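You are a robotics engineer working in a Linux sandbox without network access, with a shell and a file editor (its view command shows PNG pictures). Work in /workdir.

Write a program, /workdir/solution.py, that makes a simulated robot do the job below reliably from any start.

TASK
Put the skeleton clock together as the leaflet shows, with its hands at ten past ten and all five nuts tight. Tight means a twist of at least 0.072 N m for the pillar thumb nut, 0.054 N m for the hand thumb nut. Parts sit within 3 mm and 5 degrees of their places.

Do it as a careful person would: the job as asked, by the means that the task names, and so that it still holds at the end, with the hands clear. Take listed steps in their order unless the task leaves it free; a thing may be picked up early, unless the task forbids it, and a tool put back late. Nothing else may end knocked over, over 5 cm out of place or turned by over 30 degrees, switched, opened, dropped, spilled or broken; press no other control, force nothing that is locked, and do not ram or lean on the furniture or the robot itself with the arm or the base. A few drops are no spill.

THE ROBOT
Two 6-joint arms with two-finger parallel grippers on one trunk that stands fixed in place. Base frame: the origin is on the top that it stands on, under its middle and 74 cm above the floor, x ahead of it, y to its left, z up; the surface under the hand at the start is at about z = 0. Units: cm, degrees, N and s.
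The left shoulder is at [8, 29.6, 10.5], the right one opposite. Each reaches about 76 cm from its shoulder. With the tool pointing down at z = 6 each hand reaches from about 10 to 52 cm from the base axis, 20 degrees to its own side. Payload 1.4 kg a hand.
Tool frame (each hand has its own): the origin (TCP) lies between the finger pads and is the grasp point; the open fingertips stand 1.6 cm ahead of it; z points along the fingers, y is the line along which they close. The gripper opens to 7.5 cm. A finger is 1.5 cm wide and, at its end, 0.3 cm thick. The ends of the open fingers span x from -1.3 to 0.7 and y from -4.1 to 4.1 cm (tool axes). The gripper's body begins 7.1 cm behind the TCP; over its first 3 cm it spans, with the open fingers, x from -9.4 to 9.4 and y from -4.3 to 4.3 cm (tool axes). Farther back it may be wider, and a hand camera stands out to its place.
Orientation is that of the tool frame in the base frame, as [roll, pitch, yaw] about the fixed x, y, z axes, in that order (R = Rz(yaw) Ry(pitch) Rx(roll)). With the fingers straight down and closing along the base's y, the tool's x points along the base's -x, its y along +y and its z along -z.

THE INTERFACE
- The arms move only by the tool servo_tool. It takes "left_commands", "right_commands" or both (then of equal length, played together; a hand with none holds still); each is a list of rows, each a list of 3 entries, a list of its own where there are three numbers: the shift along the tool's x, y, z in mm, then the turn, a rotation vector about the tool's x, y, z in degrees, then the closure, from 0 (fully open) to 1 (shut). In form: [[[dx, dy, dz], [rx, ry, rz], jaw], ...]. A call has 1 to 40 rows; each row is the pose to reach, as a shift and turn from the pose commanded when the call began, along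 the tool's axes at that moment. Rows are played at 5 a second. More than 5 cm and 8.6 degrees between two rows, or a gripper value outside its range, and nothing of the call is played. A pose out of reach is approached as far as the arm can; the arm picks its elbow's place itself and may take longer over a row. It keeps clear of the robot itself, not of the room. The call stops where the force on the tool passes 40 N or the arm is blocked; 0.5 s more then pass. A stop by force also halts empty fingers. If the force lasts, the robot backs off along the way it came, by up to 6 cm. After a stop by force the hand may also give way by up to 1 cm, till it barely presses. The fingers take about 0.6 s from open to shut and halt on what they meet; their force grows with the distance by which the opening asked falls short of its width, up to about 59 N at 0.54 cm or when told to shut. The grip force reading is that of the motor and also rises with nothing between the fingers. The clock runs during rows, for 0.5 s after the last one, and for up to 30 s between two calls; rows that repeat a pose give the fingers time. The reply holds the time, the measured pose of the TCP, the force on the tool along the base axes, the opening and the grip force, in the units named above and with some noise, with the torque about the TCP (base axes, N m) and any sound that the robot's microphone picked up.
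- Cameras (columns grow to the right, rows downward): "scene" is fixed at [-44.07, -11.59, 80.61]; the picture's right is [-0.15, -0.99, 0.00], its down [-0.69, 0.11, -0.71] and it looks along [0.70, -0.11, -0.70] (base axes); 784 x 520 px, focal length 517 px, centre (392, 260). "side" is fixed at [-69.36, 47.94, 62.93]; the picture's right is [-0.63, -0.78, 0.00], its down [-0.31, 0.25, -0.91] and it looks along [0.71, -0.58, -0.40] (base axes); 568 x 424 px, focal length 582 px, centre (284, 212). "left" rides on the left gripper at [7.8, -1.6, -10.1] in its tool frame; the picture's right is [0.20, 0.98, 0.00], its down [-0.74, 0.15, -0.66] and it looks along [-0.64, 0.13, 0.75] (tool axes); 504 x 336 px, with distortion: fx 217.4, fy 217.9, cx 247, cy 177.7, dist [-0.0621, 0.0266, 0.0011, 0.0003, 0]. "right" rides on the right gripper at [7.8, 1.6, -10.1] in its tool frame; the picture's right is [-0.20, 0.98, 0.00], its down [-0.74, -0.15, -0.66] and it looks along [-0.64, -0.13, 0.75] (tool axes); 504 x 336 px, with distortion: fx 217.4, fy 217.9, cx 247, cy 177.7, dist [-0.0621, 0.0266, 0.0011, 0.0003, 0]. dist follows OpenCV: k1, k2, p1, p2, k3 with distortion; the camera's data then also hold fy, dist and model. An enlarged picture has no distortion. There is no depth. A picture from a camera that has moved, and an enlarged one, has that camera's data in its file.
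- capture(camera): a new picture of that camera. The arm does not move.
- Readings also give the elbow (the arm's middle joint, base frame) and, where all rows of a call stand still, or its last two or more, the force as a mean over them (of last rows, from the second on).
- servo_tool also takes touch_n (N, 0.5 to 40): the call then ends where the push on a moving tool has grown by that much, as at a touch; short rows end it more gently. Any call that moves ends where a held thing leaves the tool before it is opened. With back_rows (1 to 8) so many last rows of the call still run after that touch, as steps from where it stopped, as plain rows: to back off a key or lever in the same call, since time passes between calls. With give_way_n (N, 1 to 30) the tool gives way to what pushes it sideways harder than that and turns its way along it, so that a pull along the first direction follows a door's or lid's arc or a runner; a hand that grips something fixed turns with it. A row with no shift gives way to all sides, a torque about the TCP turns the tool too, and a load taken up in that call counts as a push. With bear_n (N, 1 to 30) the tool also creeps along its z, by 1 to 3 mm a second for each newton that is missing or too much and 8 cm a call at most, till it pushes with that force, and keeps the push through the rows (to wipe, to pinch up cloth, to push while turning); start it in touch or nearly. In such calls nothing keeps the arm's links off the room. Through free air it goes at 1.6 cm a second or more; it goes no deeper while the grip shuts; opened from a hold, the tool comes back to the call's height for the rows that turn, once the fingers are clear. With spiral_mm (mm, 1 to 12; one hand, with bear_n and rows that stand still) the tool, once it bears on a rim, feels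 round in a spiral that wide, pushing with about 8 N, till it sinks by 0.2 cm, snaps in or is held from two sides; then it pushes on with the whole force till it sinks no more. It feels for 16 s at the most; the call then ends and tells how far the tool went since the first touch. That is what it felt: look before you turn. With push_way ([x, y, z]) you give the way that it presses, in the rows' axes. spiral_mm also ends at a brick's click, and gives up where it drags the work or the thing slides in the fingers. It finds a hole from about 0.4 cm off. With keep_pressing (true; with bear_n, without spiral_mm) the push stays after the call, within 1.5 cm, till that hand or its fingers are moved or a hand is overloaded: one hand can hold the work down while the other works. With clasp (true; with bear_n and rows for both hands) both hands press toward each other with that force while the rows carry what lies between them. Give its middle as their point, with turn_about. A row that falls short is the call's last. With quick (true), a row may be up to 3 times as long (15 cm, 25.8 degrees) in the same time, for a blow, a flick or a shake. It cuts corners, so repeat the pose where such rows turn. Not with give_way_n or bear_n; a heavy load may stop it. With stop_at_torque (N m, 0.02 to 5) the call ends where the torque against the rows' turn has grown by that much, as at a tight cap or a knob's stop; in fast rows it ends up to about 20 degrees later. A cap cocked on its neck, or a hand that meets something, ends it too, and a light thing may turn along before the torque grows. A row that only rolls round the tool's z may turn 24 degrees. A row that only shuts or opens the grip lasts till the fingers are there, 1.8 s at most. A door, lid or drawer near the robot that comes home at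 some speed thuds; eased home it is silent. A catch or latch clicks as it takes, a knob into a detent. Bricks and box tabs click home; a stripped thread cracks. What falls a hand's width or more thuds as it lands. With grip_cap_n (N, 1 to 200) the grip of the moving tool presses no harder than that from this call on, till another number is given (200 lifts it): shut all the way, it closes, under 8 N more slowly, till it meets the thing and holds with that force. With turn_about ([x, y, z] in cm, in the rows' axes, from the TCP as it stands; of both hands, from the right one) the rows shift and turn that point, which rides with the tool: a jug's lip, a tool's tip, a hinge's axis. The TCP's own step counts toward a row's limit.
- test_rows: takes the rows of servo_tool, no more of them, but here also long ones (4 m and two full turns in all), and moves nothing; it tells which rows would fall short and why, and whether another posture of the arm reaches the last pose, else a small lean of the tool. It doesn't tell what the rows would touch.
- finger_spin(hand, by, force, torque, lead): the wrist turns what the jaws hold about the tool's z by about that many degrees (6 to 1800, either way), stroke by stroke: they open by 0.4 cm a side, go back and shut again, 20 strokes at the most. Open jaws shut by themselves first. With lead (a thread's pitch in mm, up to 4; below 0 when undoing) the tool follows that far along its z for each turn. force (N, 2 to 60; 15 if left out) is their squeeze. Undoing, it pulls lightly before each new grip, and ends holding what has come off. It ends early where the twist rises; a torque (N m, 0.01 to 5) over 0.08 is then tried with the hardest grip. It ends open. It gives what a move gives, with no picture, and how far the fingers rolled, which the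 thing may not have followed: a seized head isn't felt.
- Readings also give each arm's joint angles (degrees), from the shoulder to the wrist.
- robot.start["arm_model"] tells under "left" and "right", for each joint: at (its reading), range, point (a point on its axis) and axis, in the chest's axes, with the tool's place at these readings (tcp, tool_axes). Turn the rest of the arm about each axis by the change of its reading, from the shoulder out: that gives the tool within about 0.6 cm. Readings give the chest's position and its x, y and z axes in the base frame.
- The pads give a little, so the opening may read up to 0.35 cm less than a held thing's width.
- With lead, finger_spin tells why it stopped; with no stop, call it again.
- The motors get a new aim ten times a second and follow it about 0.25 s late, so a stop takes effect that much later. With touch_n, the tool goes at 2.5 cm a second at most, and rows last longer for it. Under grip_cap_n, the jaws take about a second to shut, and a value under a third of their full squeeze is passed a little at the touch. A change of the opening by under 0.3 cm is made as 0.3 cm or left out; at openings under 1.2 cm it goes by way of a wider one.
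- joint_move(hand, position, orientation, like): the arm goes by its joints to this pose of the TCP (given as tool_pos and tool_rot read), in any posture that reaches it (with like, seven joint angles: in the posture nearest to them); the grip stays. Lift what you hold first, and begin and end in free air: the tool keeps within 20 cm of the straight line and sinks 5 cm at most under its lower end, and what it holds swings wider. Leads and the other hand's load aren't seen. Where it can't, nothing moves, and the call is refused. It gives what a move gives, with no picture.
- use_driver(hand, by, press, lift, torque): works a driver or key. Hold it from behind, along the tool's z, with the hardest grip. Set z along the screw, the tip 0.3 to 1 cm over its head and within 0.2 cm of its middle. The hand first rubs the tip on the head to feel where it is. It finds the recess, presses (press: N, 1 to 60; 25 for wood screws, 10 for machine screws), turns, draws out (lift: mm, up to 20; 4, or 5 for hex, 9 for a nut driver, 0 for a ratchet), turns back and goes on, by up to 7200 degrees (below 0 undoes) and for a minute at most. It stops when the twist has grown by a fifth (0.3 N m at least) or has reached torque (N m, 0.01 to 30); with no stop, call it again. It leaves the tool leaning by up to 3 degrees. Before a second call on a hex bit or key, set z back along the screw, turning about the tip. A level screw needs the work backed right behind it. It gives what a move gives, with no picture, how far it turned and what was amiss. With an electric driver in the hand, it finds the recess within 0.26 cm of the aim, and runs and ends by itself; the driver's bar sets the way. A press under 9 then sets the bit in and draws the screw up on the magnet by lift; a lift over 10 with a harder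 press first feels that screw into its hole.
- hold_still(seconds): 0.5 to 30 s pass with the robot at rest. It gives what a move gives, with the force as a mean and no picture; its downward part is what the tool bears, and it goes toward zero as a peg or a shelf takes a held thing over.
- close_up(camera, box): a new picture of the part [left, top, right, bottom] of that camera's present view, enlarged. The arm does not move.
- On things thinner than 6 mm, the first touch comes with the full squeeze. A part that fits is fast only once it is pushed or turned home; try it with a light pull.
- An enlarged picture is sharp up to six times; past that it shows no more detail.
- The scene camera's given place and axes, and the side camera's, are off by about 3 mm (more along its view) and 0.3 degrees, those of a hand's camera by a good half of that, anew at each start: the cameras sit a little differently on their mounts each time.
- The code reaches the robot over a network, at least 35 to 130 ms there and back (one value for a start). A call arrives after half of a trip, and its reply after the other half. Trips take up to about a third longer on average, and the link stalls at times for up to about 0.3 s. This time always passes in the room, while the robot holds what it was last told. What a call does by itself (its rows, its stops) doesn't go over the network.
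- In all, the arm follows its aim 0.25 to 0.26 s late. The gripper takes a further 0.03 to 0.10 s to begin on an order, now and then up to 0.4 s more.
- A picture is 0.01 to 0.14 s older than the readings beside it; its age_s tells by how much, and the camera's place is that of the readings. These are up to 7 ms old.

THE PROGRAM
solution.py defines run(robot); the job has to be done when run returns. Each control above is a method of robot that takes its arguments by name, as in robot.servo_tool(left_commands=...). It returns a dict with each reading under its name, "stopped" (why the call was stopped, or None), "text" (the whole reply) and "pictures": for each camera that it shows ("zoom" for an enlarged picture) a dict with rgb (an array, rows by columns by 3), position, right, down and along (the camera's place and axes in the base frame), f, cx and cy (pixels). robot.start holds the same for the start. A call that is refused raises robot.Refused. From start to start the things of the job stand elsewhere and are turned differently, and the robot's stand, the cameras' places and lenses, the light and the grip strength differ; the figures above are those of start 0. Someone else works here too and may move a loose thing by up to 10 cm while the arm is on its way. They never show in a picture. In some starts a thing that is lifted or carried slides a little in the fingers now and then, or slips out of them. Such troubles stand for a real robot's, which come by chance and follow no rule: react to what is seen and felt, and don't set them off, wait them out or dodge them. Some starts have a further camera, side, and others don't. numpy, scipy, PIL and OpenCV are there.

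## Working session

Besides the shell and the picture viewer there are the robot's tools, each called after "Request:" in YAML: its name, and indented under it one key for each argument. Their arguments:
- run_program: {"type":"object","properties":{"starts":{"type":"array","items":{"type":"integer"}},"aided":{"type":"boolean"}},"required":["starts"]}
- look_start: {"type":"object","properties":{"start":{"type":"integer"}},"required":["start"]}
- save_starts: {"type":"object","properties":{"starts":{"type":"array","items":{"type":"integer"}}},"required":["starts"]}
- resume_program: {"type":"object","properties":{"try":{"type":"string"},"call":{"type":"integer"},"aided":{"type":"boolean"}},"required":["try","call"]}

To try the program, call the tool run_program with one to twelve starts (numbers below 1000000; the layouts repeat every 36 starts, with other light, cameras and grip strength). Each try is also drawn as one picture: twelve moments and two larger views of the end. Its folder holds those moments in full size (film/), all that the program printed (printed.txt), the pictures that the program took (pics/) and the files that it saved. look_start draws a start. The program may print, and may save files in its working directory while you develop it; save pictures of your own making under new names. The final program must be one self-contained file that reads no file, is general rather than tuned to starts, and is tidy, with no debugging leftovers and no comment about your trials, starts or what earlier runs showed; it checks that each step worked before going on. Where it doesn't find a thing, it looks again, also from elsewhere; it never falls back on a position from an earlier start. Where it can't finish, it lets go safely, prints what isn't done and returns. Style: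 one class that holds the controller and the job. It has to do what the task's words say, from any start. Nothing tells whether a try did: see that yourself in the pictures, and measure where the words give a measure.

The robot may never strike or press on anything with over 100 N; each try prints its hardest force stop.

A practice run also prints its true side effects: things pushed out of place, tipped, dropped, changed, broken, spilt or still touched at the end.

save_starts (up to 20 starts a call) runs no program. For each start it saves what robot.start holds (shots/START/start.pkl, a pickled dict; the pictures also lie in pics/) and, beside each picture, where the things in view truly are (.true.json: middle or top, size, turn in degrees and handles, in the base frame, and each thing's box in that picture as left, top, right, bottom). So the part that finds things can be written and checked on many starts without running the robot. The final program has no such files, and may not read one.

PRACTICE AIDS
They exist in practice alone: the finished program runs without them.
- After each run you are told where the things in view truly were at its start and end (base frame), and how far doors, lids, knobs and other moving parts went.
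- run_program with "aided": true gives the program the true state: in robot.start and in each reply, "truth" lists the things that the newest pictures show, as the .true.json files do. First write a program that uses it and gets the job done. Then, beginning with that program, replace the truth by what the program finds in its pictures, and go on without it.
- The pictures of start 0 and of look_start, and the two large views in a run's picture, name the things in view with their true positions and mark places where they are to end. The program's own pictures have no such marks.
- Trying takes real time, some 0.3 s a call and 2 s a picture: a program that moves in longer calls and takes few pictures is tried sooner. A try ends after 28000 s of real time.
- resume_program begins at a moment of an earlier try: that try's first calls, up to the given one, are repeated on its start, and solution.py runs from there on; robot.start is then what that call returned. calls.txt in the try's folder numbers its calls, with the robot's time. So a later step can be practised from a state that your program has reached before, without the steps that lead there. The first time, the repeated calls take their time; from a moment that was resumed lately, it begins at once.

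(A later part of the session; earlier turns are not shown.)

```bash
cd /workdir; cat src/50_control.py src/60_look.py
```

```text
# ---------------------------------------------------------------- the controller and the job

PITCHES = np.radians([-55, -45, -35, -25, -12, 0, 8, 16, 24, 32, 40, 48, 56])
YAWS = np.radians(np.arange(0, 360, 15))
PLAY = np.radians(0.17)
FLOOR = 5.0


class Trouble(Exception):
    """A step did not work out."""


class ClockMaker:
    def __init__(self, robot):
        self.robot, self.reply = robot, robot.start
        self.random = np.random.default_rng(0)
        self.arms = [Arm(name, robot.start) for name in ("left", "right")]
        self.lenses = {name: View(picture) for name, picture in robot.start["pictures"].items()}
        self.board = Thing("backboard", BOARD)
        self.leaflet = Thing("leaflet", LEAFLET)
        self.peg_board = Thing("peg board", PEG_BOARD)
        self.parts = kit()
        self.things = [self.board, self.leaflet, self.peg_board, *self.parts]
        self.walls = np.zeros((0, 4))
        own = block_diag(np.diag(np.radians([1.8, 1.5, 1.5, 3, 2.5, 3]) ** 2), loose(0.17, tilt=0.2), loose(0.3, tilt=0.25))
        shared = block_diag(np.zeros((12, 12)), loose(1.1, 0.6, 1.0, 2.0))
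        self.doubt = block_diag(np.block([[own + shared, shared], [shared, own + shared]]), loose(0.02, tilt=0.02))

    # ------------------------------------------------------------ joint control

    def call(self, control, **arguments):
        reply = getattr(self.robot, control)(**arguments)
        self.reply = {**self.reply, **reply}
        for arm in self.arms:
            if arm.name + "_tool_pos" in reply:
                arm.read, arm.width = arm.solve(arm.stand @ told_pose(reply, arm.name)), reply[arm.name + "_width"]
            if arm.held:
                arm.held.at = arm.tool @ arm.grasp
        return reply

    def take_aim(self, arm):
        """Make the commanded pose a known one: the one the arm is in."""
        told, aim = self.reply, arm.read
        self.call("joint_move", hand=arm.name, position=list(told[arm.name + "_tool_pos"]),
                  orientation=list(told[arm.name + "_tool_rot"]))
        arm.aim = arm.mark = aim

    def play(self, arm, aims, **options):
        """Command these read joint angles one row after another; True unless the robot stopped."""
        rows = [arm.aim]
        for aim in aims:
            step = gap(arm.place(rows[-1]), arm.place(aim))
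            count = int(max(np.linalg.norm(step[:3]) / 4.6, np.degrees(np.linalg.norm(step[3:])) / 8.0)) + 1
            rows += list(np.linspace(rows[-1], aim, count + 1)[1:])
        for first in range(1, len(rows), 40):
            steps = inverse(arm.place(arm.aim)) @ arm.place(np.array(rows[first:first + 40]))
            commands = [[(10 * s[:3, 3]).tolist(), np.degrees(turn_of(s)).tolist(), 1 - arm.opening / 7.5] for s in steps]
            reply = self.call("servo_tool", **{arm.name + "_commands": commands}, **options)
            arm.aim = rows[first + len(steps) - 1]
            if reply["stopped"] or "short" in reply["text"]:
                self.take_aim(arm)
                return False
        return True

    def follow(self, arm, path, **options):
        """Pass one set of joint angles a row, each joint's aim ahead of it by what its friction takes."""
        aims = []
        for read in np.array(path) - arm.offset:
            gain = (read - arm.mark) * arm.way
            turned = gain < -np.radians(0.08)
            arm.way, arm.mark = np.where(turned, -arm.way, arm.way), np.where(turned | (gain > 0), read, arm.mark)
            aims.append(read + np.where(arm.way > 0, arm.band[0], -arm.band[1]))
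        arm.goal, arm.landing = arm.place(path[-1]), None
        return self.play(arm, np.clip(aims + aims[-1:], LOWEST - 0.025, HIGHEST + 0.025), **options)

    def paced(self, arm, route, pace):
        """Rows along the route of joint angles, about `pace` cm apart, easing in and out."""
        route = np.array(route)
        tools = arm.place(route)
        lengths = [max(np.linalg.norm(g[:3]), 28 * np.linalg.norm(g[3:]), 20 * np.abs(b - a).max(), 1e-6)
                   for g, a, b in zip(map(gap, tools, tools[1:]), route, route[1:])]
        marks = np.concatenate([[0], np.cumsum(lengths)])
        count = int(marks[-1] / pace) + 3
        speeds = np.minimum(np.minimum(np.arange(1, count + 1) / 3, np.arange(count, 0, -1) / 3), 1)
        places = np.cumsum(speeds) / speeds.sum() * marks[-1]
        return list(np.stack([np.interp(places, marks, joint) for joint in route.T], 1))

    def line(self, arm, start, goal):
        """Joint angles along the straight way between two tool poses, as far as the arm reaches."""
        step = gap(start, goal)
        shares = np.linspace(0, 1, int(np.linalg.norm(step[:3]) / 0.5) + 2)
        route = arm.solve(np.array([nudged(start, share * step) for share in shares]))
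        return route[:max(np.argmin([*(arm.slack(route) > -1.0), False]), 1)]

    def glide(self, arm, goal, pace=0.5, **options):
        """Go on in a straight line from the last goal."""
        return self.follow(arm, self.paced(arm, np.repeat(self.line(arm, arm.goal, goal), 2, 0), pace), **options)

    def stroke(self, arm, goal, rise=2.5):
        """Come down to the pose with every joint turning one way, so that friction holds each back repeatably."""
        if arm.landing is not None:
            short = np.clip((arm.landing - arm.read) * arm.way, -0.012, 0.012)
            arm.band = np.clip(arm.band + 0.8 * short * [arm.way > 0, arm.way < 0], -0.005, 0.04)
        route = self.line(arm, goal, shifted(goal, UP * rise))[::-1]
        if len(route) < 3:
            raise Trouble("out of reach")
        way = np.where(route[-1] - route[-3] > -2e-4, 1, -1)
        extra = -way * np.maximum(np.radians([0.8, 1.1, 1.1, 1.4, 1.4, 1.4]) - way * (route[-1] - route[0]), 0)
        top = route[0] + extra
        rows = self.paced(arm, [arm.joints, top], 1.5) + [top]
        for left, aside in zip((0.97, 0.84, 0.68, 0.52, 0.36, 0.24, 0.12, 0), (0.9, 0.6, 0.3, 0.1, 0, 0, 0, 0)):
            rows.append([np.interp(1 - left, np.linspace(0, 1, len(route)), joint) for joint in route.T] + aside * extra)
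        arm.mark = arm.read
        if not self.follow(arm, rows):
            raise Trouble("the arm was stopped on its way down")
        arm.landing = route[-1] - arm.offset

    def set_jaws(self, arm, opening, **options):
        arm.opening = min(opening, 7.5)
        self.play(arm, [arm.aim] * 2, **options)

    # ------------------------------------------------------------ keeping clear

    def bodies(self, skip=()):
        """Shape and pose of the known things and of the robot, but for those in `skip`."""
        found = [(thing.solid, thing.at) for thing in self.things if thing.at is not None and thing not in skip]
        found += [(REST_OF_BENCH, self.leaflet.at)] * (self.leaflet.at is not None)
        found += [(Balls(*arm.balls(arm.joints, arm.width)), np.eye(4)) for arm in self.arms if arm not in skip]
        return found + [(ARM_BASE, pose(arm.base * [1, 1, 0])) for arm in self.arms] + [(CAMERA_POST, np.eye(4))]

    def clearance(self, arm, joints, width, floor=0.0, skip=(), laden=False):
        """For each set of joint angles, the least gap between the arm and anything else, up to 4 cm."""
        centres, radii = arm.balls(joints, width)
        own = np.linalg.norm(centres[:, :5, None] - centres[:, None, -5:], axis=3) - radii[:5, None] - radii[-5:]
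        if laden and arm.held:
            load = carry(arm.place(joints) @ arm.grasp, arm.held.points)
            centres, radii = np.concatenate([load, centres], 1), np.concatenate([np.zeros(load.shape[1]), radii])
        radii = np.broadcast_to(radii, centres.shape[:2])
        room = np.minimum(centres[..., 2] - radii - floor, (centres @ self.walls[:, :3].T + self.walls[:, 3]).min(2, initial=99) - radii)
        low, high = centres.min((0, 1)) - 12, centres.max((0, 1)) + 12
        for body, at in self.bodies([arm, arm.held, *skip]):
            middle = carry(at, body.middle)
            if np.linalg.norm(np.clip(middle, low, high) - middle) < body.radius:
                near = ((centres - middle) ** 2).sum(2) < (radii + body.radius + 6.5) ** 2
                near[:, -10:] &= body is not ARM_BASE
                wary = 1.0 * (body is ARM_BASE) + 2.5 * (isinstance(body, Balls) and body is not CAMERA_POST)
                if near.any():
                    room[near] = np.minimum(room[near], body.distance(carry(inverse(at), centres[near])) - radii[near] - wary)
        return np.minimum(np.minimum(room.min(1), own.min((1, 2))), 4.0)

    def route(self, arm, goal, margin):
        """Joint angles that lead to the goal clear of everything (two trees grown toward each other)."""
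        ends = np.array([arm.joints, goal])
        width = max(arm.width, arm.opening)
        spare = self.clearance(arm, ends, width, FLOOR, laden=True) - 0.25
        scale = np.array([40, 40, 35, 25, 20, 10.0])

        def free(a, b):
            way = np.linspace(a, b, int(np.linalg.norm((b - a) * scale) / 1.5) + 2)
            away = np.linalg.norm((way[:, None] - ends) * scale, axis=2)
            need = np.minimum((spare + 0.12 * away).min(1), margin)
            return all((self.clearance(arm, way[part], width, FLOOR, laden=True) > need[part]).all()
                       for part in (slice(2, None, 5), slice(None)) if len(way[part]))

        trees, path = [[(ends[0], None)], [(ends[1], None)]], list(ends) if free(*ends) else None
        for turn in range(1500):
            if path:
                break
            near = ends[0] + self.random.uniform() * (ends[1] - ends[0]) if turn % 3 else ends[turn % 2]
            sample = near + self.random.normal(size=6) * np.array([0.3, 0.3, 0.3, 0.35, 0.25, 0.3]) * self.random.uniform(0.2, 1 + turn / 150)
            sample = np.clip(sample, LOWEST + arm.offset + 0.02, HIGHEST + arm.offset - 0.02)
            joined = []
            for tree in trees:
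                node = min(tree, key=lambda n: np.linalg.norm((n[0] - sample) * scale))
                if free(node[0], sample):
                    tree.append((sample, node))
                    joined.append(tree[-1])
            if len(joined) == 2:
                halves = [[], []]
                for half, node in zip(halves, joined):
                    while node:
                        half.append(node[0])
                        node = node[1]
                path = halves[0][::-1] + halves[1][1:]
        if not path:
            raise Trouble("no free way for the arm")
        for _ in range(12 * (len(path) > 2)):
            i, j = sorted(self.random.choice(len(path) - 1, 2))
            a, b = (path[k] + self.random.uniform() * (path[k + 1] - path[k]) for k in (i, j))
            if i < j and free(a, b):
                path = path[:i + 1] + [a, b] + path[j + 1:]
        return path

    def travel(self, arm, goal, margin=2.0):
        for _ in range(3):
            path = self.route(arm, goal, margin)
            arm.mark = arm.read
            if self.follow(arm, self.paced(arm, path, 2.2 if arm.held else 3.2)):
                return
        raise Trouble("the arm was stopped on its way")

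    def park(self, arm, goals=(), margin=2.0):
        """Fold the arm up, turned outward as far as there is room, and clear of the other arm's next joint angles."""
        side, other = np.sign(arm.base[1]), self.arms[1 - self.arms.index(arm)]
        poses = np.radians([[side * yaw, upper, 5, -15, 0, 0] for yaw in (60, 45, 80, 30, 100, 15, 0, -15, -40) for upper in (-22, -35)])
        merit = self.clearance(arm, poses, arm.width, FLOOR) - 0.02 * np.arange(len(poses))
        centres, radii = arm.balls(poses, arm.width)
        for goal in goals:
            room = Balls(*other.balls(goal, other.width)).distance(centres.reshape(-1, 3)).reshape(centres.shape[:2]) - radii
            merit = np.minimum(merit, room.min(1) / 2.5)
        goal = poses[np.argmax(merit + 0.5 * (np.abs(poses - arm.joints).max(1) < 0.1))]
        if np.abs(goal - arm.joints).max() > 0.1:
            self.travel(arm, goal, margin)

    def make_way(self, arm, *goals):
        self.park(self.arms[1 - self.arms.index(arm)], goals)

    # ------------------------------------------------------------ looking

    def lens(self, camera):
        """The whole field of a fixed camera (by name) or of an arm's."""
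        if not isinstance(camera, Arm):
            return self.lenses[camera]
        self.lenses[camera.name].frame = camera.camera(camera.joints)
        return self.lenses[camera.name]

    def shoot(self, camera, box=(0, 0, 1, 1), skip=()):
        """A picture of that part of the camera's field, with what may hide things in it."""
        lens, arm = self.lens(camera), camera if isinstance(camera, Arm) else None
        reply = self.call("close_up", camera=arm.name if arm else camera, box=(box * np.tile(lens.size, 2)).tolist())
        view = View(reply["pictures"]["zoom"], lens.frame)
        if arm:
            arm.read = arm.solve(arm.stand @ view.told @ inverse(arm.mount))
            view.frame = arm.camera(arm.joints)
        view.hidden = self.bodies([arm, *skip]) + ([(fingers(arm.width), arm.tool)] if arm else [])
        return view

    def snap(self, camera, points, skip=(), margin=0.5):
        """An enlarged picture of these points."""
        lens = self.lens(camera)
        places = np.clip(lens.project(points) / lens.size, 0, 1)
        low, high = places.min(0), places.max(0)
        half = np.clip(((high - low) / 2 + margin * lens.scale(np.mean(points, 0)) / lens.size).max(), 1 / 12, 0.5)
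        middle = np.clip((low + high) / 2, half, 1 - half)
        return self.shoot(camera, np.clip([*(middle - half), *(middle + half)], 0, 1), skip)

    def slope_of(self, arm, at):
        """How a pose that the arm's camera tells depends on what is being learnt, and its covariance from the joints' play."""
        slope, first, sway = np.zeros((6, 42)), 18 * self.arms.index(arm), arm.sway(arm.joints, at)
        slope[:, first:first + 18] = sway
        return slope, PLAY ** 2 * sway[:, :6] @ sway[:, :6].T

    def doubt_of(self, arm, at):
        slope, play = self.slope_of(arm, at)
        return slope @ self.doubt @ slope.T + play

    def learn(self, miss, slope, noise):
        """A Kalman step for both arms' joint offsets, camera mounts and stands and for the backboard's pose."""
        gain = self.doubt @ slope.T @ np.linalg.inv(slope @ self.doubt @ slope.T + noise)
        step = gain @ miss
        for arm, (offset, shift, stand) in zip(self.arms, step[:36].reshape(2, 3, 6)):
            arm.offset, arm.shift, arm.stand = arm.offset + offset, arm.shift + shift, nudged(np.eye(4), stand) @ arm.stand
        self.doubt = self.doubt - gain @ slope @ self.doubt
        self.place_board(nudged(self.board.at, step[36:]))

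    def place_board(self, at):
        for part in self.parts:
            if part.seated:
                part.at = at @ inverse(self.board.at) @ part.at
        self.board.at = at

    def find(self, view, solid, at, spread, turns=(0.0,)):
        """The best fit (pose, covariance, share of edges found) near a pose that is known as `spread` says."""
        middle = carry(at, solid.middle)
        reach = 3 * np.sqrt(np.linalg.eigvalsh(spread[:3, :3])[-1])
        guesses = [at]
        if reach > 0.45:
            grain = min(max(solid.radius / 25, 0.06), 0.25)
            guesses = [guess for _, guess in slide(view, solid, [at @ pose(axes=rz(turn)) for turn in turns], reach, grain=grain)]
            reach = 0.25 + 0.07 * solid.radius * (reach > 2)
        fits = [fit([view], solid, guess, spread, max(reach, 0.2), mean=at) for guess in guesses]
        return max(fits, key=lambda f: f[2], default=(at, spread, 0.0))

    def see_fingers(self, arm):
        """Learn how the camera sits from where it sees the fingertips."""
        solid = fingers(arm.width)
        view = self.snap(arm, carry(arm.tool, [(x, y, z) for x, z in ((0, 1.5), (-2, -2)) for y in (-2.5, 2.5)]))
        view.hidden = []
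        seen, spread, found = self.find(view, solid, arm.tool, loose(0.2, tilt=0.4))
        if found > 0.4:
            slope = self.slope_of(arm, seen)[0] * (np.arange(42) % 18 // 6 == 1)
            self.learn(gap(seen, arm.tool), slope, 2 * spread + loose(0.02, tilt=1.0))
        return found

    def see_board(self, arm):
        """The backboard's pose as the arm's camera sees it from here, or None; the calibration learns from it."""
        slope, play = self.slope_of(arm, self.board.at)
        slope[:, 36:] = -np.eye(6)
        spread = slope @ self.doubt @ slope.T + play + loose(0.06, tilt=0.1, turn=0.4)
        view = self.snap(arm, carry(self.board.at, BOARD.corners), [self.board], 3 * np.sqrt(spread.diagonal()[:3].max()))
        seen, spread, found = self.find(view, BOARD, self.board.at, spread, (0, -0.06, 0.06) if spread[5, 5] > 0.03 ** 2 else (0,))
        self.note("board", view, BOARD, seen, found, gap(self.board.at, seen))
        if found < 0.45:
            return None
        first = 18 * self.arms.index(arm)
        self.doubt[36:, 36:] += loose(0.015, 0, 0, 0.07)
        self.doubt[first:first + 6, first:first + 6] += np.eye(6) * np.radians(0.02) ** 2
        self.learn(gap(seen, self.board.at), slope, 4 * spread + loose(0.02, tilt=0.08) + play)
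        return arm.camera(arm.joints) @ inverse(view.frame) @ seen

    def outlooks(self, arm, target, distance, count, margin=3.0, floor=FLOOR):
        """Joint angles, well apart, from which the arm's camera sees the target from about that far."""
        n = 3000
        joints = self.random.uniform(LOWEST + 0.08, HIGHEST - 0.08, (n, 6))
        toward = np.arctan2(*(target - arm.base)[1::-1])
        joints[:, 0], joints[:, 1], joints[:, 4:] = toward + joints[:, 0] / 4, self.random.uniform(-0.6, 1.0, n), joints[:, 4:] * [0.35, 0.45]
        joints[:, 2:4] = self.random.uniform([-1.0, -1.2], [0.8, -0.12], (n, 2))
        cameras = arm.camera(joints)
        local = np.einsum("nji,nj->ni", cameras[:, :3, :3], target - cameras[:, :3, 3])
        away = np.linalg.norm(local, axis=1)
        steep = (cameras[:, 2, 3] - target[2]) / away
        cost = 3 * np.abs(np.log(away / distance)) + 4 * np.maximum(0.7 - steep, 0) + 0.3 * np.abs(joints - arm.joints).max(1)
        good = (np.abs(local[:, 0]) < 0.55 * local[:, 2]) & (np.abs(local[:, 1] + 0.3 * local[:, 2]) < 0.17 * local[:, 2]) & (arm.slack(joints) > 3)
        good &= arm.place(joints)[:, 2, 3] > floor + margin + TIP
        order = np.flatnonzero(good)[np.argsort(cost[good])][:80]
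        if len(order):
            order = order[self.clearance(arm, joints[order], arm.width, FLOOR, laden=True) > margin]
        chosen = []
        for _ in range(min(count, len(order))):
            apart = np.min([np.linalg.norm(joints[order] - other, axis=1) for other in chosen] or [0 * order], 0)
            chosen.append(joints[order[np.argmax(1.5 * apart - cost[order])]])
        return chosen

    def calibrate(self, arm):
        """Learn the arm's errors and its camera's place from views of the backboard."""
        self.set_jaws(arm, 3.0)
        views = [joints for away in (27, 40) for joints in self.outlooks(arm, self.board.at[:3, 3] + 3 * UP, away, 4, margin=3.9)]
        for i, joints in enumerate(views):
            self.travel(arm, joints, 3.5 if i == 0 else 2.5)
            if i < 2:
                self.see_fingers(arm)
            self.see_board(arm)

    def see_part(self, arm, part):
        """Look at a loose part where it is believed to be; True if it is there."""
        spread = part.spread + self.doubt_of(arm, part.at)
        view = self.snap(arm, carry(part.at, part.solid.corners), [part], 0.3 + 3 * np.sqrt(spread.diagonal()[:3].max()))
        seen, spread, found = self.find(view, part.solid, part.at, spread)
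        self.note(part.name, view, part.solid, seen, found, gap(part.at, seen))
        if found > 0.45:
            part.at, part.spread = seen, spread + loose(0.03, tilt=0.2)
        return found > 0.45

    def see_held(self, arm, slack=0.1):
        """Look how the held part sits in the fingers."""
        part = arm.held
        view = self.snap(arm, carry(part.at, part.solid.corners), [part], 0.6)
        spread = passed_on(np.diag([slack, 0.03, slack, 0.012, 0.3 * slack, 0.2 * slack * part.keyed + 1e-3]) ** 2, arm.tool @ pose((0, 0, 1)), part.at)
        seen, _, found = self.find(view, part.solid, arm.tool @ arm.grasp, spread)
        self.note("held", view, part.solid, seen, found, gap(arm.tool @ arm.grasp, seen))
        if found < 0.4:
            raise Trouble(f"the {part.name} is not in the fingers as it should be")
        part.at, arm.grasp = seen, inverse(arm.tool) @ seen

    def note(self, *_):
        pass
```

```bash
cd /workdir; cat src/65_search.py src/70_plan.py
```

```text
    # ------------------------------------------------------------ searching

    def find_big(self, thing, face, places, yaws, turns, cameras):
        """Look for a big thing at these places with one camera after another; True if it is found."""
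        best, thing.at = 0.55, None
        for camera in cameras:
            for guess in hunt([self.shoot(camera)], face, places, yaws, 4):
                doubt = self.doubt_of(camera, guess) if isinstance(camera, Arm) else loose(0.7, 0.05, 0.1, 0.5)
                view = self.snap(camera, carry(guess, face), [thing], 6)
                at, _, found = self.find(view, thing.solid, guess, doubt + loose(1.5, 0.1, 0.3, 10), turns)
                seen, view.hidden = len(visible_edges(view, thing.solid, at)[0]), []
                found *= min(2 * seen / max(len(visible_edges(view, thing.solid, at)[0]), 150), 1)
                self.note(thing.name, view, thing.solid, at, found, gap(guess, at))
                if found > best:
                    best, thing.spread = found, doubt
                    thing.at = pose(view.on_level(view.project(at[:3, 3])), rz(heading(at)))
                if best > 0.7:
                    return True
        return thing.at is not None

    def find_room(self):
        """Find the backboard and the leaflet, which tells where the walls are, with the arms drawn in."""
        fixed = [name for name in ("scene", "side") if name in self.lenses]
        yaws = [arm.joints[0] for arm in self.arms]
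        for inward in (0, 0.6, 0.3, 0.9):
            for arm, yaw in zip(self.arms, yaws):
                self.travel(arm, np.array([yaw - np.sign(arm.base[1]) * inward, -0.17, -0.3, -0.35, 0, 0]))
            cameras = fixed + self.arms * (inward > 0)
            if self.board.at is None:
                self.find_big(self.board, BOARD_FACE, lattice(-10, 76, -76, 76, 2), YAWS[:12], YAWS, cameras)
            if self.board.at is not None:
                places = lattice(-56, 56, -56, 56, 2)
                places = places[np.abs(np.linalg.norm(places, axis=1) - 36) < 20] + self.board.at[:3, 3]
                if self.find_big(self.leaflet, LEAFLET_FACE, places, np.radians(np.arange(-180, 1, 7.5)), [0], cameras):
                    return self.place_walls()
        raise Trouble("the backboard and the leaflet were not found")

    def place_walls(self):
        """One wall is behind the leaflet; the other is taken to be as near as the things on the bench allow."""
        back = inverse(self.leaflet.at)
        places = [arm.base for arm in self.arms] + [thing.at[:3, 3] for thing in self.things if thing.at is not None]
        self.walls = np.array([[0, -1, 0, 10.5], [-1, 0, 0, max(carry(back, places)[:, 0].max() + 10, 52)]]) @ back

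    def bench(self, places):
        """How far these places lie inside the part of the bench where the kit may be."""
        back = inverse(self.leaflet.at)
        x, y, _ = np.moveaxis(carry(back, places), -1, 0)
        return np.min([64 - np.abs(x), 6 - y, y - min(carry(back, arm.base)[1] for arm in self.arms) + 10], 0)

    def rest(self, solid, axes, view, pixel):
        """The pose in which the solid, so turned, rests on the table or the peg board with its middle at that pixel."""
        corners, height = (solid.corners - solid.middle) @ axes.T, 1.0
        for _ in range(3):
            world = corners + view.on_level(pixel, height)
            raised = self.peg_board.at is not None and PEG_BOARD.distance(carry(inverse(self.peg_board.at), world * [1, 1, 0] + UP / 2)) < 0
            height = (raised - corners[:, 2]).max()
        return pose(view.on_level(pixel, height) - axes @ solid.middle, axes)

    def recognise(self, view, pixels, solids):
        """The best (score, solid, pose) for the thing whose edges lie at these pixels."""
        low, high = pixels.min(0), pixels.max(0)
        size = np.linalg.norm(high - low) / view.scale(view.on_level((low + high) / 2, 1))
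        cells = np.clip(pixels, 0, view.size - 1).astype(int).T[::-1]
        results = [(0.0, None, None)]
        for upright in (True,):
            for solid in solids:
                if not 1.2 * solid.radius - 0.5 < size < 3.2 * solid.radius + 2.5:
                    continue
                guesses = [self.rest(solid, axes, view, (low + high) / 2) for axes in solid.stances(upright)]
                spread = loose(0.6, 0.3, 1.0 if upright else 7.0, 0.0 if solid.turned and upright else 7.0)
                for _, guess in slide(view, solid, guesses, 0.5 + size / 5, 2 if upright else 3, grain=0.06 + solid.radius / 40):
                    guess = self.rest(solid, guess[:3, :3], view, view.project(carry(guess, solid.middle)))
                    at = fit([view], solid, guess, spread, 0.2 + solid.radius / 20)[0]
                    found = support(view, solid, at) * min(exposed(view, solid, at) + 0.2, 1)
                    stray = 1 - cover(view, [(solid, at)], 1, 0.25)[tuple(cells)].mean()
                    results.append((found - 0.4 * stray - 0.04 * (not upright), solid, at))
            if max(r[0] for r in results) > 0.62:
                break
        return max(results, key=lambda r: r[0])

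    def read_dial(self, view, at):
        """The dial's pose, turned so that its numerals fall where the picture has them."""
        face = np.zeros((120, 120), np.float32)
        for hour in range(1, 13):
            x, y = 60 + 45 * np.sin(hour * np.pi / 6), 60 - 45 * np.cos(hour * np.pi / 6)
            cv2.putText(face, str(hour), (int(x - 3.5 * len(str(hour))), int(y + 5)), cv2.FONT_HERSHEY_COMPLEX_SMALL, 0.55, 1.0)
        ring = np.array([rz(a) @ (r, 0, 2.5) for r in np.linspace(3.8, 5.1, 12) for a in np.radians(np.arange(360))])
        drawn = cv2.remap(cv2.GaussianBlur(face, (0, 0), 1.2), (ring[None, :, :2] * [10, -10] + 59.5).astype(np.float32), None, cv2.INTER_LINEAR)
        tones = view.sample(view.project(carry(at, ring))[None])[0, :, 0].reshape(12, 360)
        paper = cv2.blur(cv2.dilate(np.tile(tones.max(0), 3)[None], np.ones((1, 15))), (15, 1))[:, 360:720]
        ink = paper - tones
        ink /= cv2.blur(cv2.dilate(np.tile(ink.max(0), 3)[None], np.ones((1, 31))), (15, 1))[:, 360:720] + 0.1
        match = np.fft.irfft(np.fft.rfft(ink - ink.mean()) * np.conj(np.fft.rfft(drawn.reshape(12, 360)))).sum(0)
        return at @ pose(axes=rz(np.radians(match.argmax())))

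    def bare(self, arm, joints, points, grow):
        """Which points on the bench the arm's camera sees clear of the robot and of the known things."""
        eye, (centres, radii) = arm.camera(joints)[:3, 3], arm.balls(joints, arm.width)
        apart = np.linalg.norm(centres - eye, axis=1) > radii + 1
        own = [(fingers(arm.width), arm.place(joints)), (Balls(centres[apart], radii[apart]), np.eye(4))]
        return unhidden(eye, points, own, -0.3) & unhidden(eye, points, self.bodies([arm, self.peg_board]), -grow)

    def in_sight(self, arm, joints, cells):
        """Which cells of the table the arm's camera sees well with these joint angles."""
        lens = self.lenses[arm.name]
        lens.frame = arm.camera(joints)
        way = lens.frame[:3, 3] - cells
        good = lens.inside(lens.project(cells), 18) & (np.linalg.norm(way, axis=1) < np.minimum(58, way[:, 2] / 0.6))
        for step in ((1.5, 0, 0), (-1.5, 0, 0), (0, 1.5, 0), (0, -1.5, 0)):
            good[good] = self.bare(arm, joints, cells[good] + step, 0.8)
        return good

    def next_look(self, cells, weights):
        """The arm and the joint angles from which most of the unseen cells can be seen, and their weight."""
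        options = [(0.0, None, None)]
        for target in cells[self.random.choice(len(cells), 5, p=weights / weights.sum())]:
            for arm in self.arms:
                for joints in self.outlooks(arm, target, 42, 4, floor=9):
                    options.append((weights[self.in_sight(arm, joints, cells)].sum(), arm, joints))
        return max(options, key=lambda o: o[0])

    def see_big(self, arm, thing, face):
        """Bring the belief about a big thing into line with what the arm's camera shows of it."""
        if exposed(self.lens(arm), thing.solid, thing.at) > 0.2:
            view = self.snap(arm, carry(thing.at, face), [thing], 2)
            at, _, found = self.find(view, thing.solid, thing.at, loose(0.5, 0.15, 0.4, 1.5))
            self.note(thing.name, view, thing.solid, at, support(view, thing.solid, at), gap(thing.at, at))
            if support(view, thing.solid, at) > 0.45:
                thing.at = at

    def patches(self, arm):
        """Groups of points on the bench where the arm's camera shows edges that nothing known explains."""
        marks = np.zeros((800, 800), np.uint8)
        for u, v in ((0, 0), (0.48, 0), (0, 0.48), (0.48, 0.48)):
            view = self.shoot(arm, (u, v, u + 0.52, v + 0.52), [self.peg_board])
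            busy = view.busy().astype(np.uint8)
            if self.peg_board.at is not None:
                for point in carry(self.peg_board.at, PEG_BOARD.outline(carry(inverse(self.peg_board.at), view.frame[:3, 3]), 0.2)[0]):
                    if view.inside(view.project(point), -10):
                        cv2.circle(busy, view.project(point).round().astype(int), int(0.25 * view.scale(point)) + 2, 0, -1)
            points = view.on_level(np.argwhere(busy)[:, ::-1], 0.5)
            marks[tuple(np.clip(points[:, :2] * 4 + 400, 0, 799).astype(int).T)] = 1
            self.quad(view, arm)
        cells = np.argwhere(marks)
        points = np.column_stack([(cells - 399.5) / 4, np.full(len(cells), 0.5)])
        good = (self.bench(points) > 0) & (np.linalg.norm(points - view.frame[:3, 3], axis=1) < 62)
        good[good] = self.bare(arm, arm.joints, points[good], 0.8)
        marks[tuple(cells[~good].T)] = 0
        labels = cv2.connectedComponents(cv2.dilate(marks, np.ones((4, 4))))[1][tuple(cells.T)] * good
        groups = [points[labels == label] for label in set(labels) - {0}]
        return [g for g in groups if len(g) >= 12 and np.ptp(g, axis=0).max() < 24 and np.linalg.eigvalsh(np.cov(g.T))[1] > 0.22 ** 2]

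    def scan(self, arm, solids):
        """Sightings (score, solid, pose) of whatever the arm's camera shows on the bench and isn't known yet."""
        if exposed(self.lens(arm), BOARD, self.board.at) > 0.8:
            self.see_board(arm)
        if self.peg_board.at is None:
            self.find_peg_board([arm])
        else:
            self.see_big(arm, self.peg_board, PEG_FACE)
        self.see_big(arm, self.leaflet, LEAFLET_FACE)
        sightings = []
        for points in self.patches(arm):
            view = self.snap(arm, points, [self.peg_board], 2.0)
            score, solid, at = self.recognise(view, view.project(points), solids)
            if solid is DIAL:
                at = self.read_dial(view, at)
            self.blob(view, points, score, solid, at)
            if score > 0.3:
                sightings.append((score, solid, at))
        return sightings

    def find_peg_board(self, cameras):
        places = lattice(-30, 80, -80, 80, 2)
        places = places[(self.bench(places) > 6) & (np.linalg.norm(places - self.board.at[:3, 3], axis=1) > 15)]
        self.find_big(self.peg_board, PEG_FACE, places, YAWS[:6], np.add.outer([0, np.pi / 2], [0, -0.12, 0.12]).ravel(), cameras)

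    def search(self, parts, near=None):
        """Look over the bench with the hand cameras till these parts are found, first round the place `near`."""
        cells = lattice(-40, 90, -90, 90, 3)
        cells = cells[(self.bench(cells) > 0) & (cells @ self.walls[0, :3] + self.walls[0, 3] > 0)]
        solids, sightings, scores = list(dict.fromkeys(part.solid for part in parts)), [], {}
        for part in parts:
            part.at = None
        for arm in self.arms:
            self.set_jaws(arm, 0.5)
        for _ in range(1):
            weights = np.ones(len(cells)) if near is None else 1 + 30 * np.exp(-((cells - near) ** 2).sum(1) / 15 ** 2)
            for _ in range(14):
                gain, arm, joints = self.next_look(cells, weights)
                if gain < 4:
                    break
                self.make_way(arm, joints)
                self.travel(arm, joints)
                weights = weights * np.where(self.in_sight(arm, joints, cells), 1e-3, 1)
                self.say("look", arm.name, gain, weights.sum(), np.degrees(joints))
                sightings += self.scan(arm, solids)
                for part in parts:
                    part.at = None
                for score, solid, at in sorted(sightings, key=lambda s: -s[0]):
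                    free = [part for part in parts if part.at is None and part.solid is solid]
                    middles = [carry(part.at, part.solid.middle) for part in parts if part.at is not None]
                    if free and score > 0.45 and all(np.linalg.norm(carry(at, solid.middle) - m) > 2.5 for m in middles):
                        free[0].at, scores[free[0]] = at, score
                        free[0].spread = loose(0.5, 0.3, 1.0 if lean(at) < 6 else 5.0, 0 if solid.turned and lean(at) < 6 else 4)
                if all(part.at is not None and scores[part] > 0.5 for part in parts):
                    return self.place_walls()
            if all(part.at is not None for part in parts):
                return self.place_walls()
        self.place_walls()

    # ------------------------------------------------------------ choosing grasps

    def holds(self, part):
        """Tool poses in the part's frame, by kind of hold and yaw, with a cost for each; NaN where the part is in the way."""
        sides = [-4.6, 4.6] if part.solid is DIAL else [0.0]
        pitch, side = (a.reshape(-1, 1) for a in np.meshgrid(PITCHES, sides))
        tools = pinch(part.low + 0.12, pitch, YAWS, side)
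        balls = gripper_balls(part.width + 0.5, (0, 0))
        room = part.solid.distance(carry(tools, balls[:, :3]).reshape(-1, 3)).reshape(*tools.shape[:2], -1) - balls[:, 3]
        cost = ((pitch - 0.25) / 0.6) ** 2 + np.where(room.min(2) > 0.0, 0, np.inf)
        return tools, cost, pitch[:, 0]

    def rate(self, arm, tools, rises, width, skip=None):
        """A cost for coming down to each tool pose past these heights; without `skip`, by reach alone."""
        joints = arm.solve(np.stack([shifted(tools, UP * rise) for rise in rises]))
        slack, low = arm.slack(joints).min(0), np.nan_to_num(joints[0])
        cost = (low[..., 4] / 0.9) ** 2 + (low[..., 5] / 1.6) ** 2 + np.maximum(-low[..., 2] - 0.5, 0) * 2 + 2 / np.maximum(slack, 1)
        good = slack > 1.0
        if skip is not None and good.any():
            room = self.clearance(arm, joints[:, good].reshape(-1, 6), width, -0.9, skip + self.arms).reshape(len(rises), -1).min(0)
            centres, radii = arm.balls(joints[0, good], width)
            touches = (centres[..., 2] - 1.2 * radii).min(1) < 0
            cost[good] += np.where((room > 0.15) & ~touches, 0.5 / np.maximum(room, 0.1), np.inf)
        return np.where(good, cost, np.inf)

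    def plan(self, part):
        """The next move for the part: arm, hold at the pick, and its pose at the seat or at a place to regrasp it."""
        tools, cost, pitch = self.holds(part)
        wide, narrow = part.width + 2.0, part.width + 0.9
        seat = self.board.at @ part.seat
        rises = [0.2, *np.linspace(1.5, part.gates[0] + 1.6, 3)]
        picks = [self.rate(arm, part.at @ tools, [0, 2, 4.5], wide, [part]) + cost for arm in self.arms]
        seats = [self.rate(arm, seat @ tools, rises, narrow, [part]) + cost for arm in self.arms]

        def join(first, second):
            """Costs by turn of the part between two places, with the best kind of hold and yaw for each."""
            totals = np.array([first + np.roll(second, -turn, 1) for turn in range(len(YAWS))]).reshape(len(YAWS), -1)
            return totals.min(1), totals.argmin(1)

        def best(arm, totals, choices, turn, at):
            return arm, tools.reshape(-1, 4, 4)[choices[turn]], at @ pose(axes=rz(YAWS[turn]))

        options = []
        for arm, pick, put in zip(self.arms, picks, seats):
            totals, choices = join(pick, put)
            turn = 0 if part.keyed else totals.argmin()
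            options.append((totals[turn], *best(arm, totals, choices, turn, seat), True))
        direct = min(options, key=lambda o: o[0])
        if direct[0] < 9:
            return direct[1:]

        def via(spot, skip):
            at, found = pose(spot), []
            there = [self.rate(arm, at @ tools, [0, 2, 4.5], wide, skip) + cost for arm in self.arms]
            onward = np.min([join(put, again)[0] for put, again in zip(seats, there)], 0)
            onward = np.minimum(onward if part.keyed else onward.min(), 40 + np.linalg.norm(spot - seat[:3, 3]) / 2)
            for arm, pick, put in zip(self.arms, picks, there):
                totals, choices = join(pick, put)
                turn = (totals + onward).argmin()
                found.append(((totals + onward)[turn] + 2, *best(arm, totals, choices, turn, at), False))
            return min(found, key=lambda o: o[0])

        spots = sorted(self.free_spots(part), key=lambda spot: via(spot, None)[0])
        chosen = min([direct] + [via(spot, [part]) for spot in spots[:8]], key=lambda o: o[0])
        if not np.isfinite(chosen[0]):
            raise Trouble(f"the {part.name} cannot be reached")
        return chosen[1:]

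    def free_spots(self, part):
        """Places on the table with room for the part and the fingers."""
        grid = np.array([(x, y, 0.0) for x in np.arange(12, 58, 3.0) for y in np.arange(-51, 52, 3.0)])
        grid = grid[np.linalg.norm(grid - self.board.at[:3, 3], axis=1) < 48]
        room = (grid @ self.walls[:, :3].T + self.walls[:, 3]).min(1, initial=99) - 8
        for body, at in self.bodies([part, *self.arms]) + [(ARM_BASE, pose(arm.base * [1, 1, 0])) for arm in self.arms]:
            room = np.minimum(room, body.distance(carry(inverse(at), grid + UP * 0.5)))
        room = np.minimum(room, carry(inverse(self.leaflet.at), grid)[:, 1] + 62)
        room -= np.linalg.norm(part.solid.corners[:, :2], axis=1).max()
        spots = []
        for i in np.argsort(-np.minimum(room, 5) + 0.01 * np.linalg.norm(grid - self.board.at[:3, 3], axis=1)):
            if room[i] > 1.5 and all(np.linalg.norm(grid[i] - spot) > 5 for spot in spots):
                spots.append(grid[i])
        return spots
```

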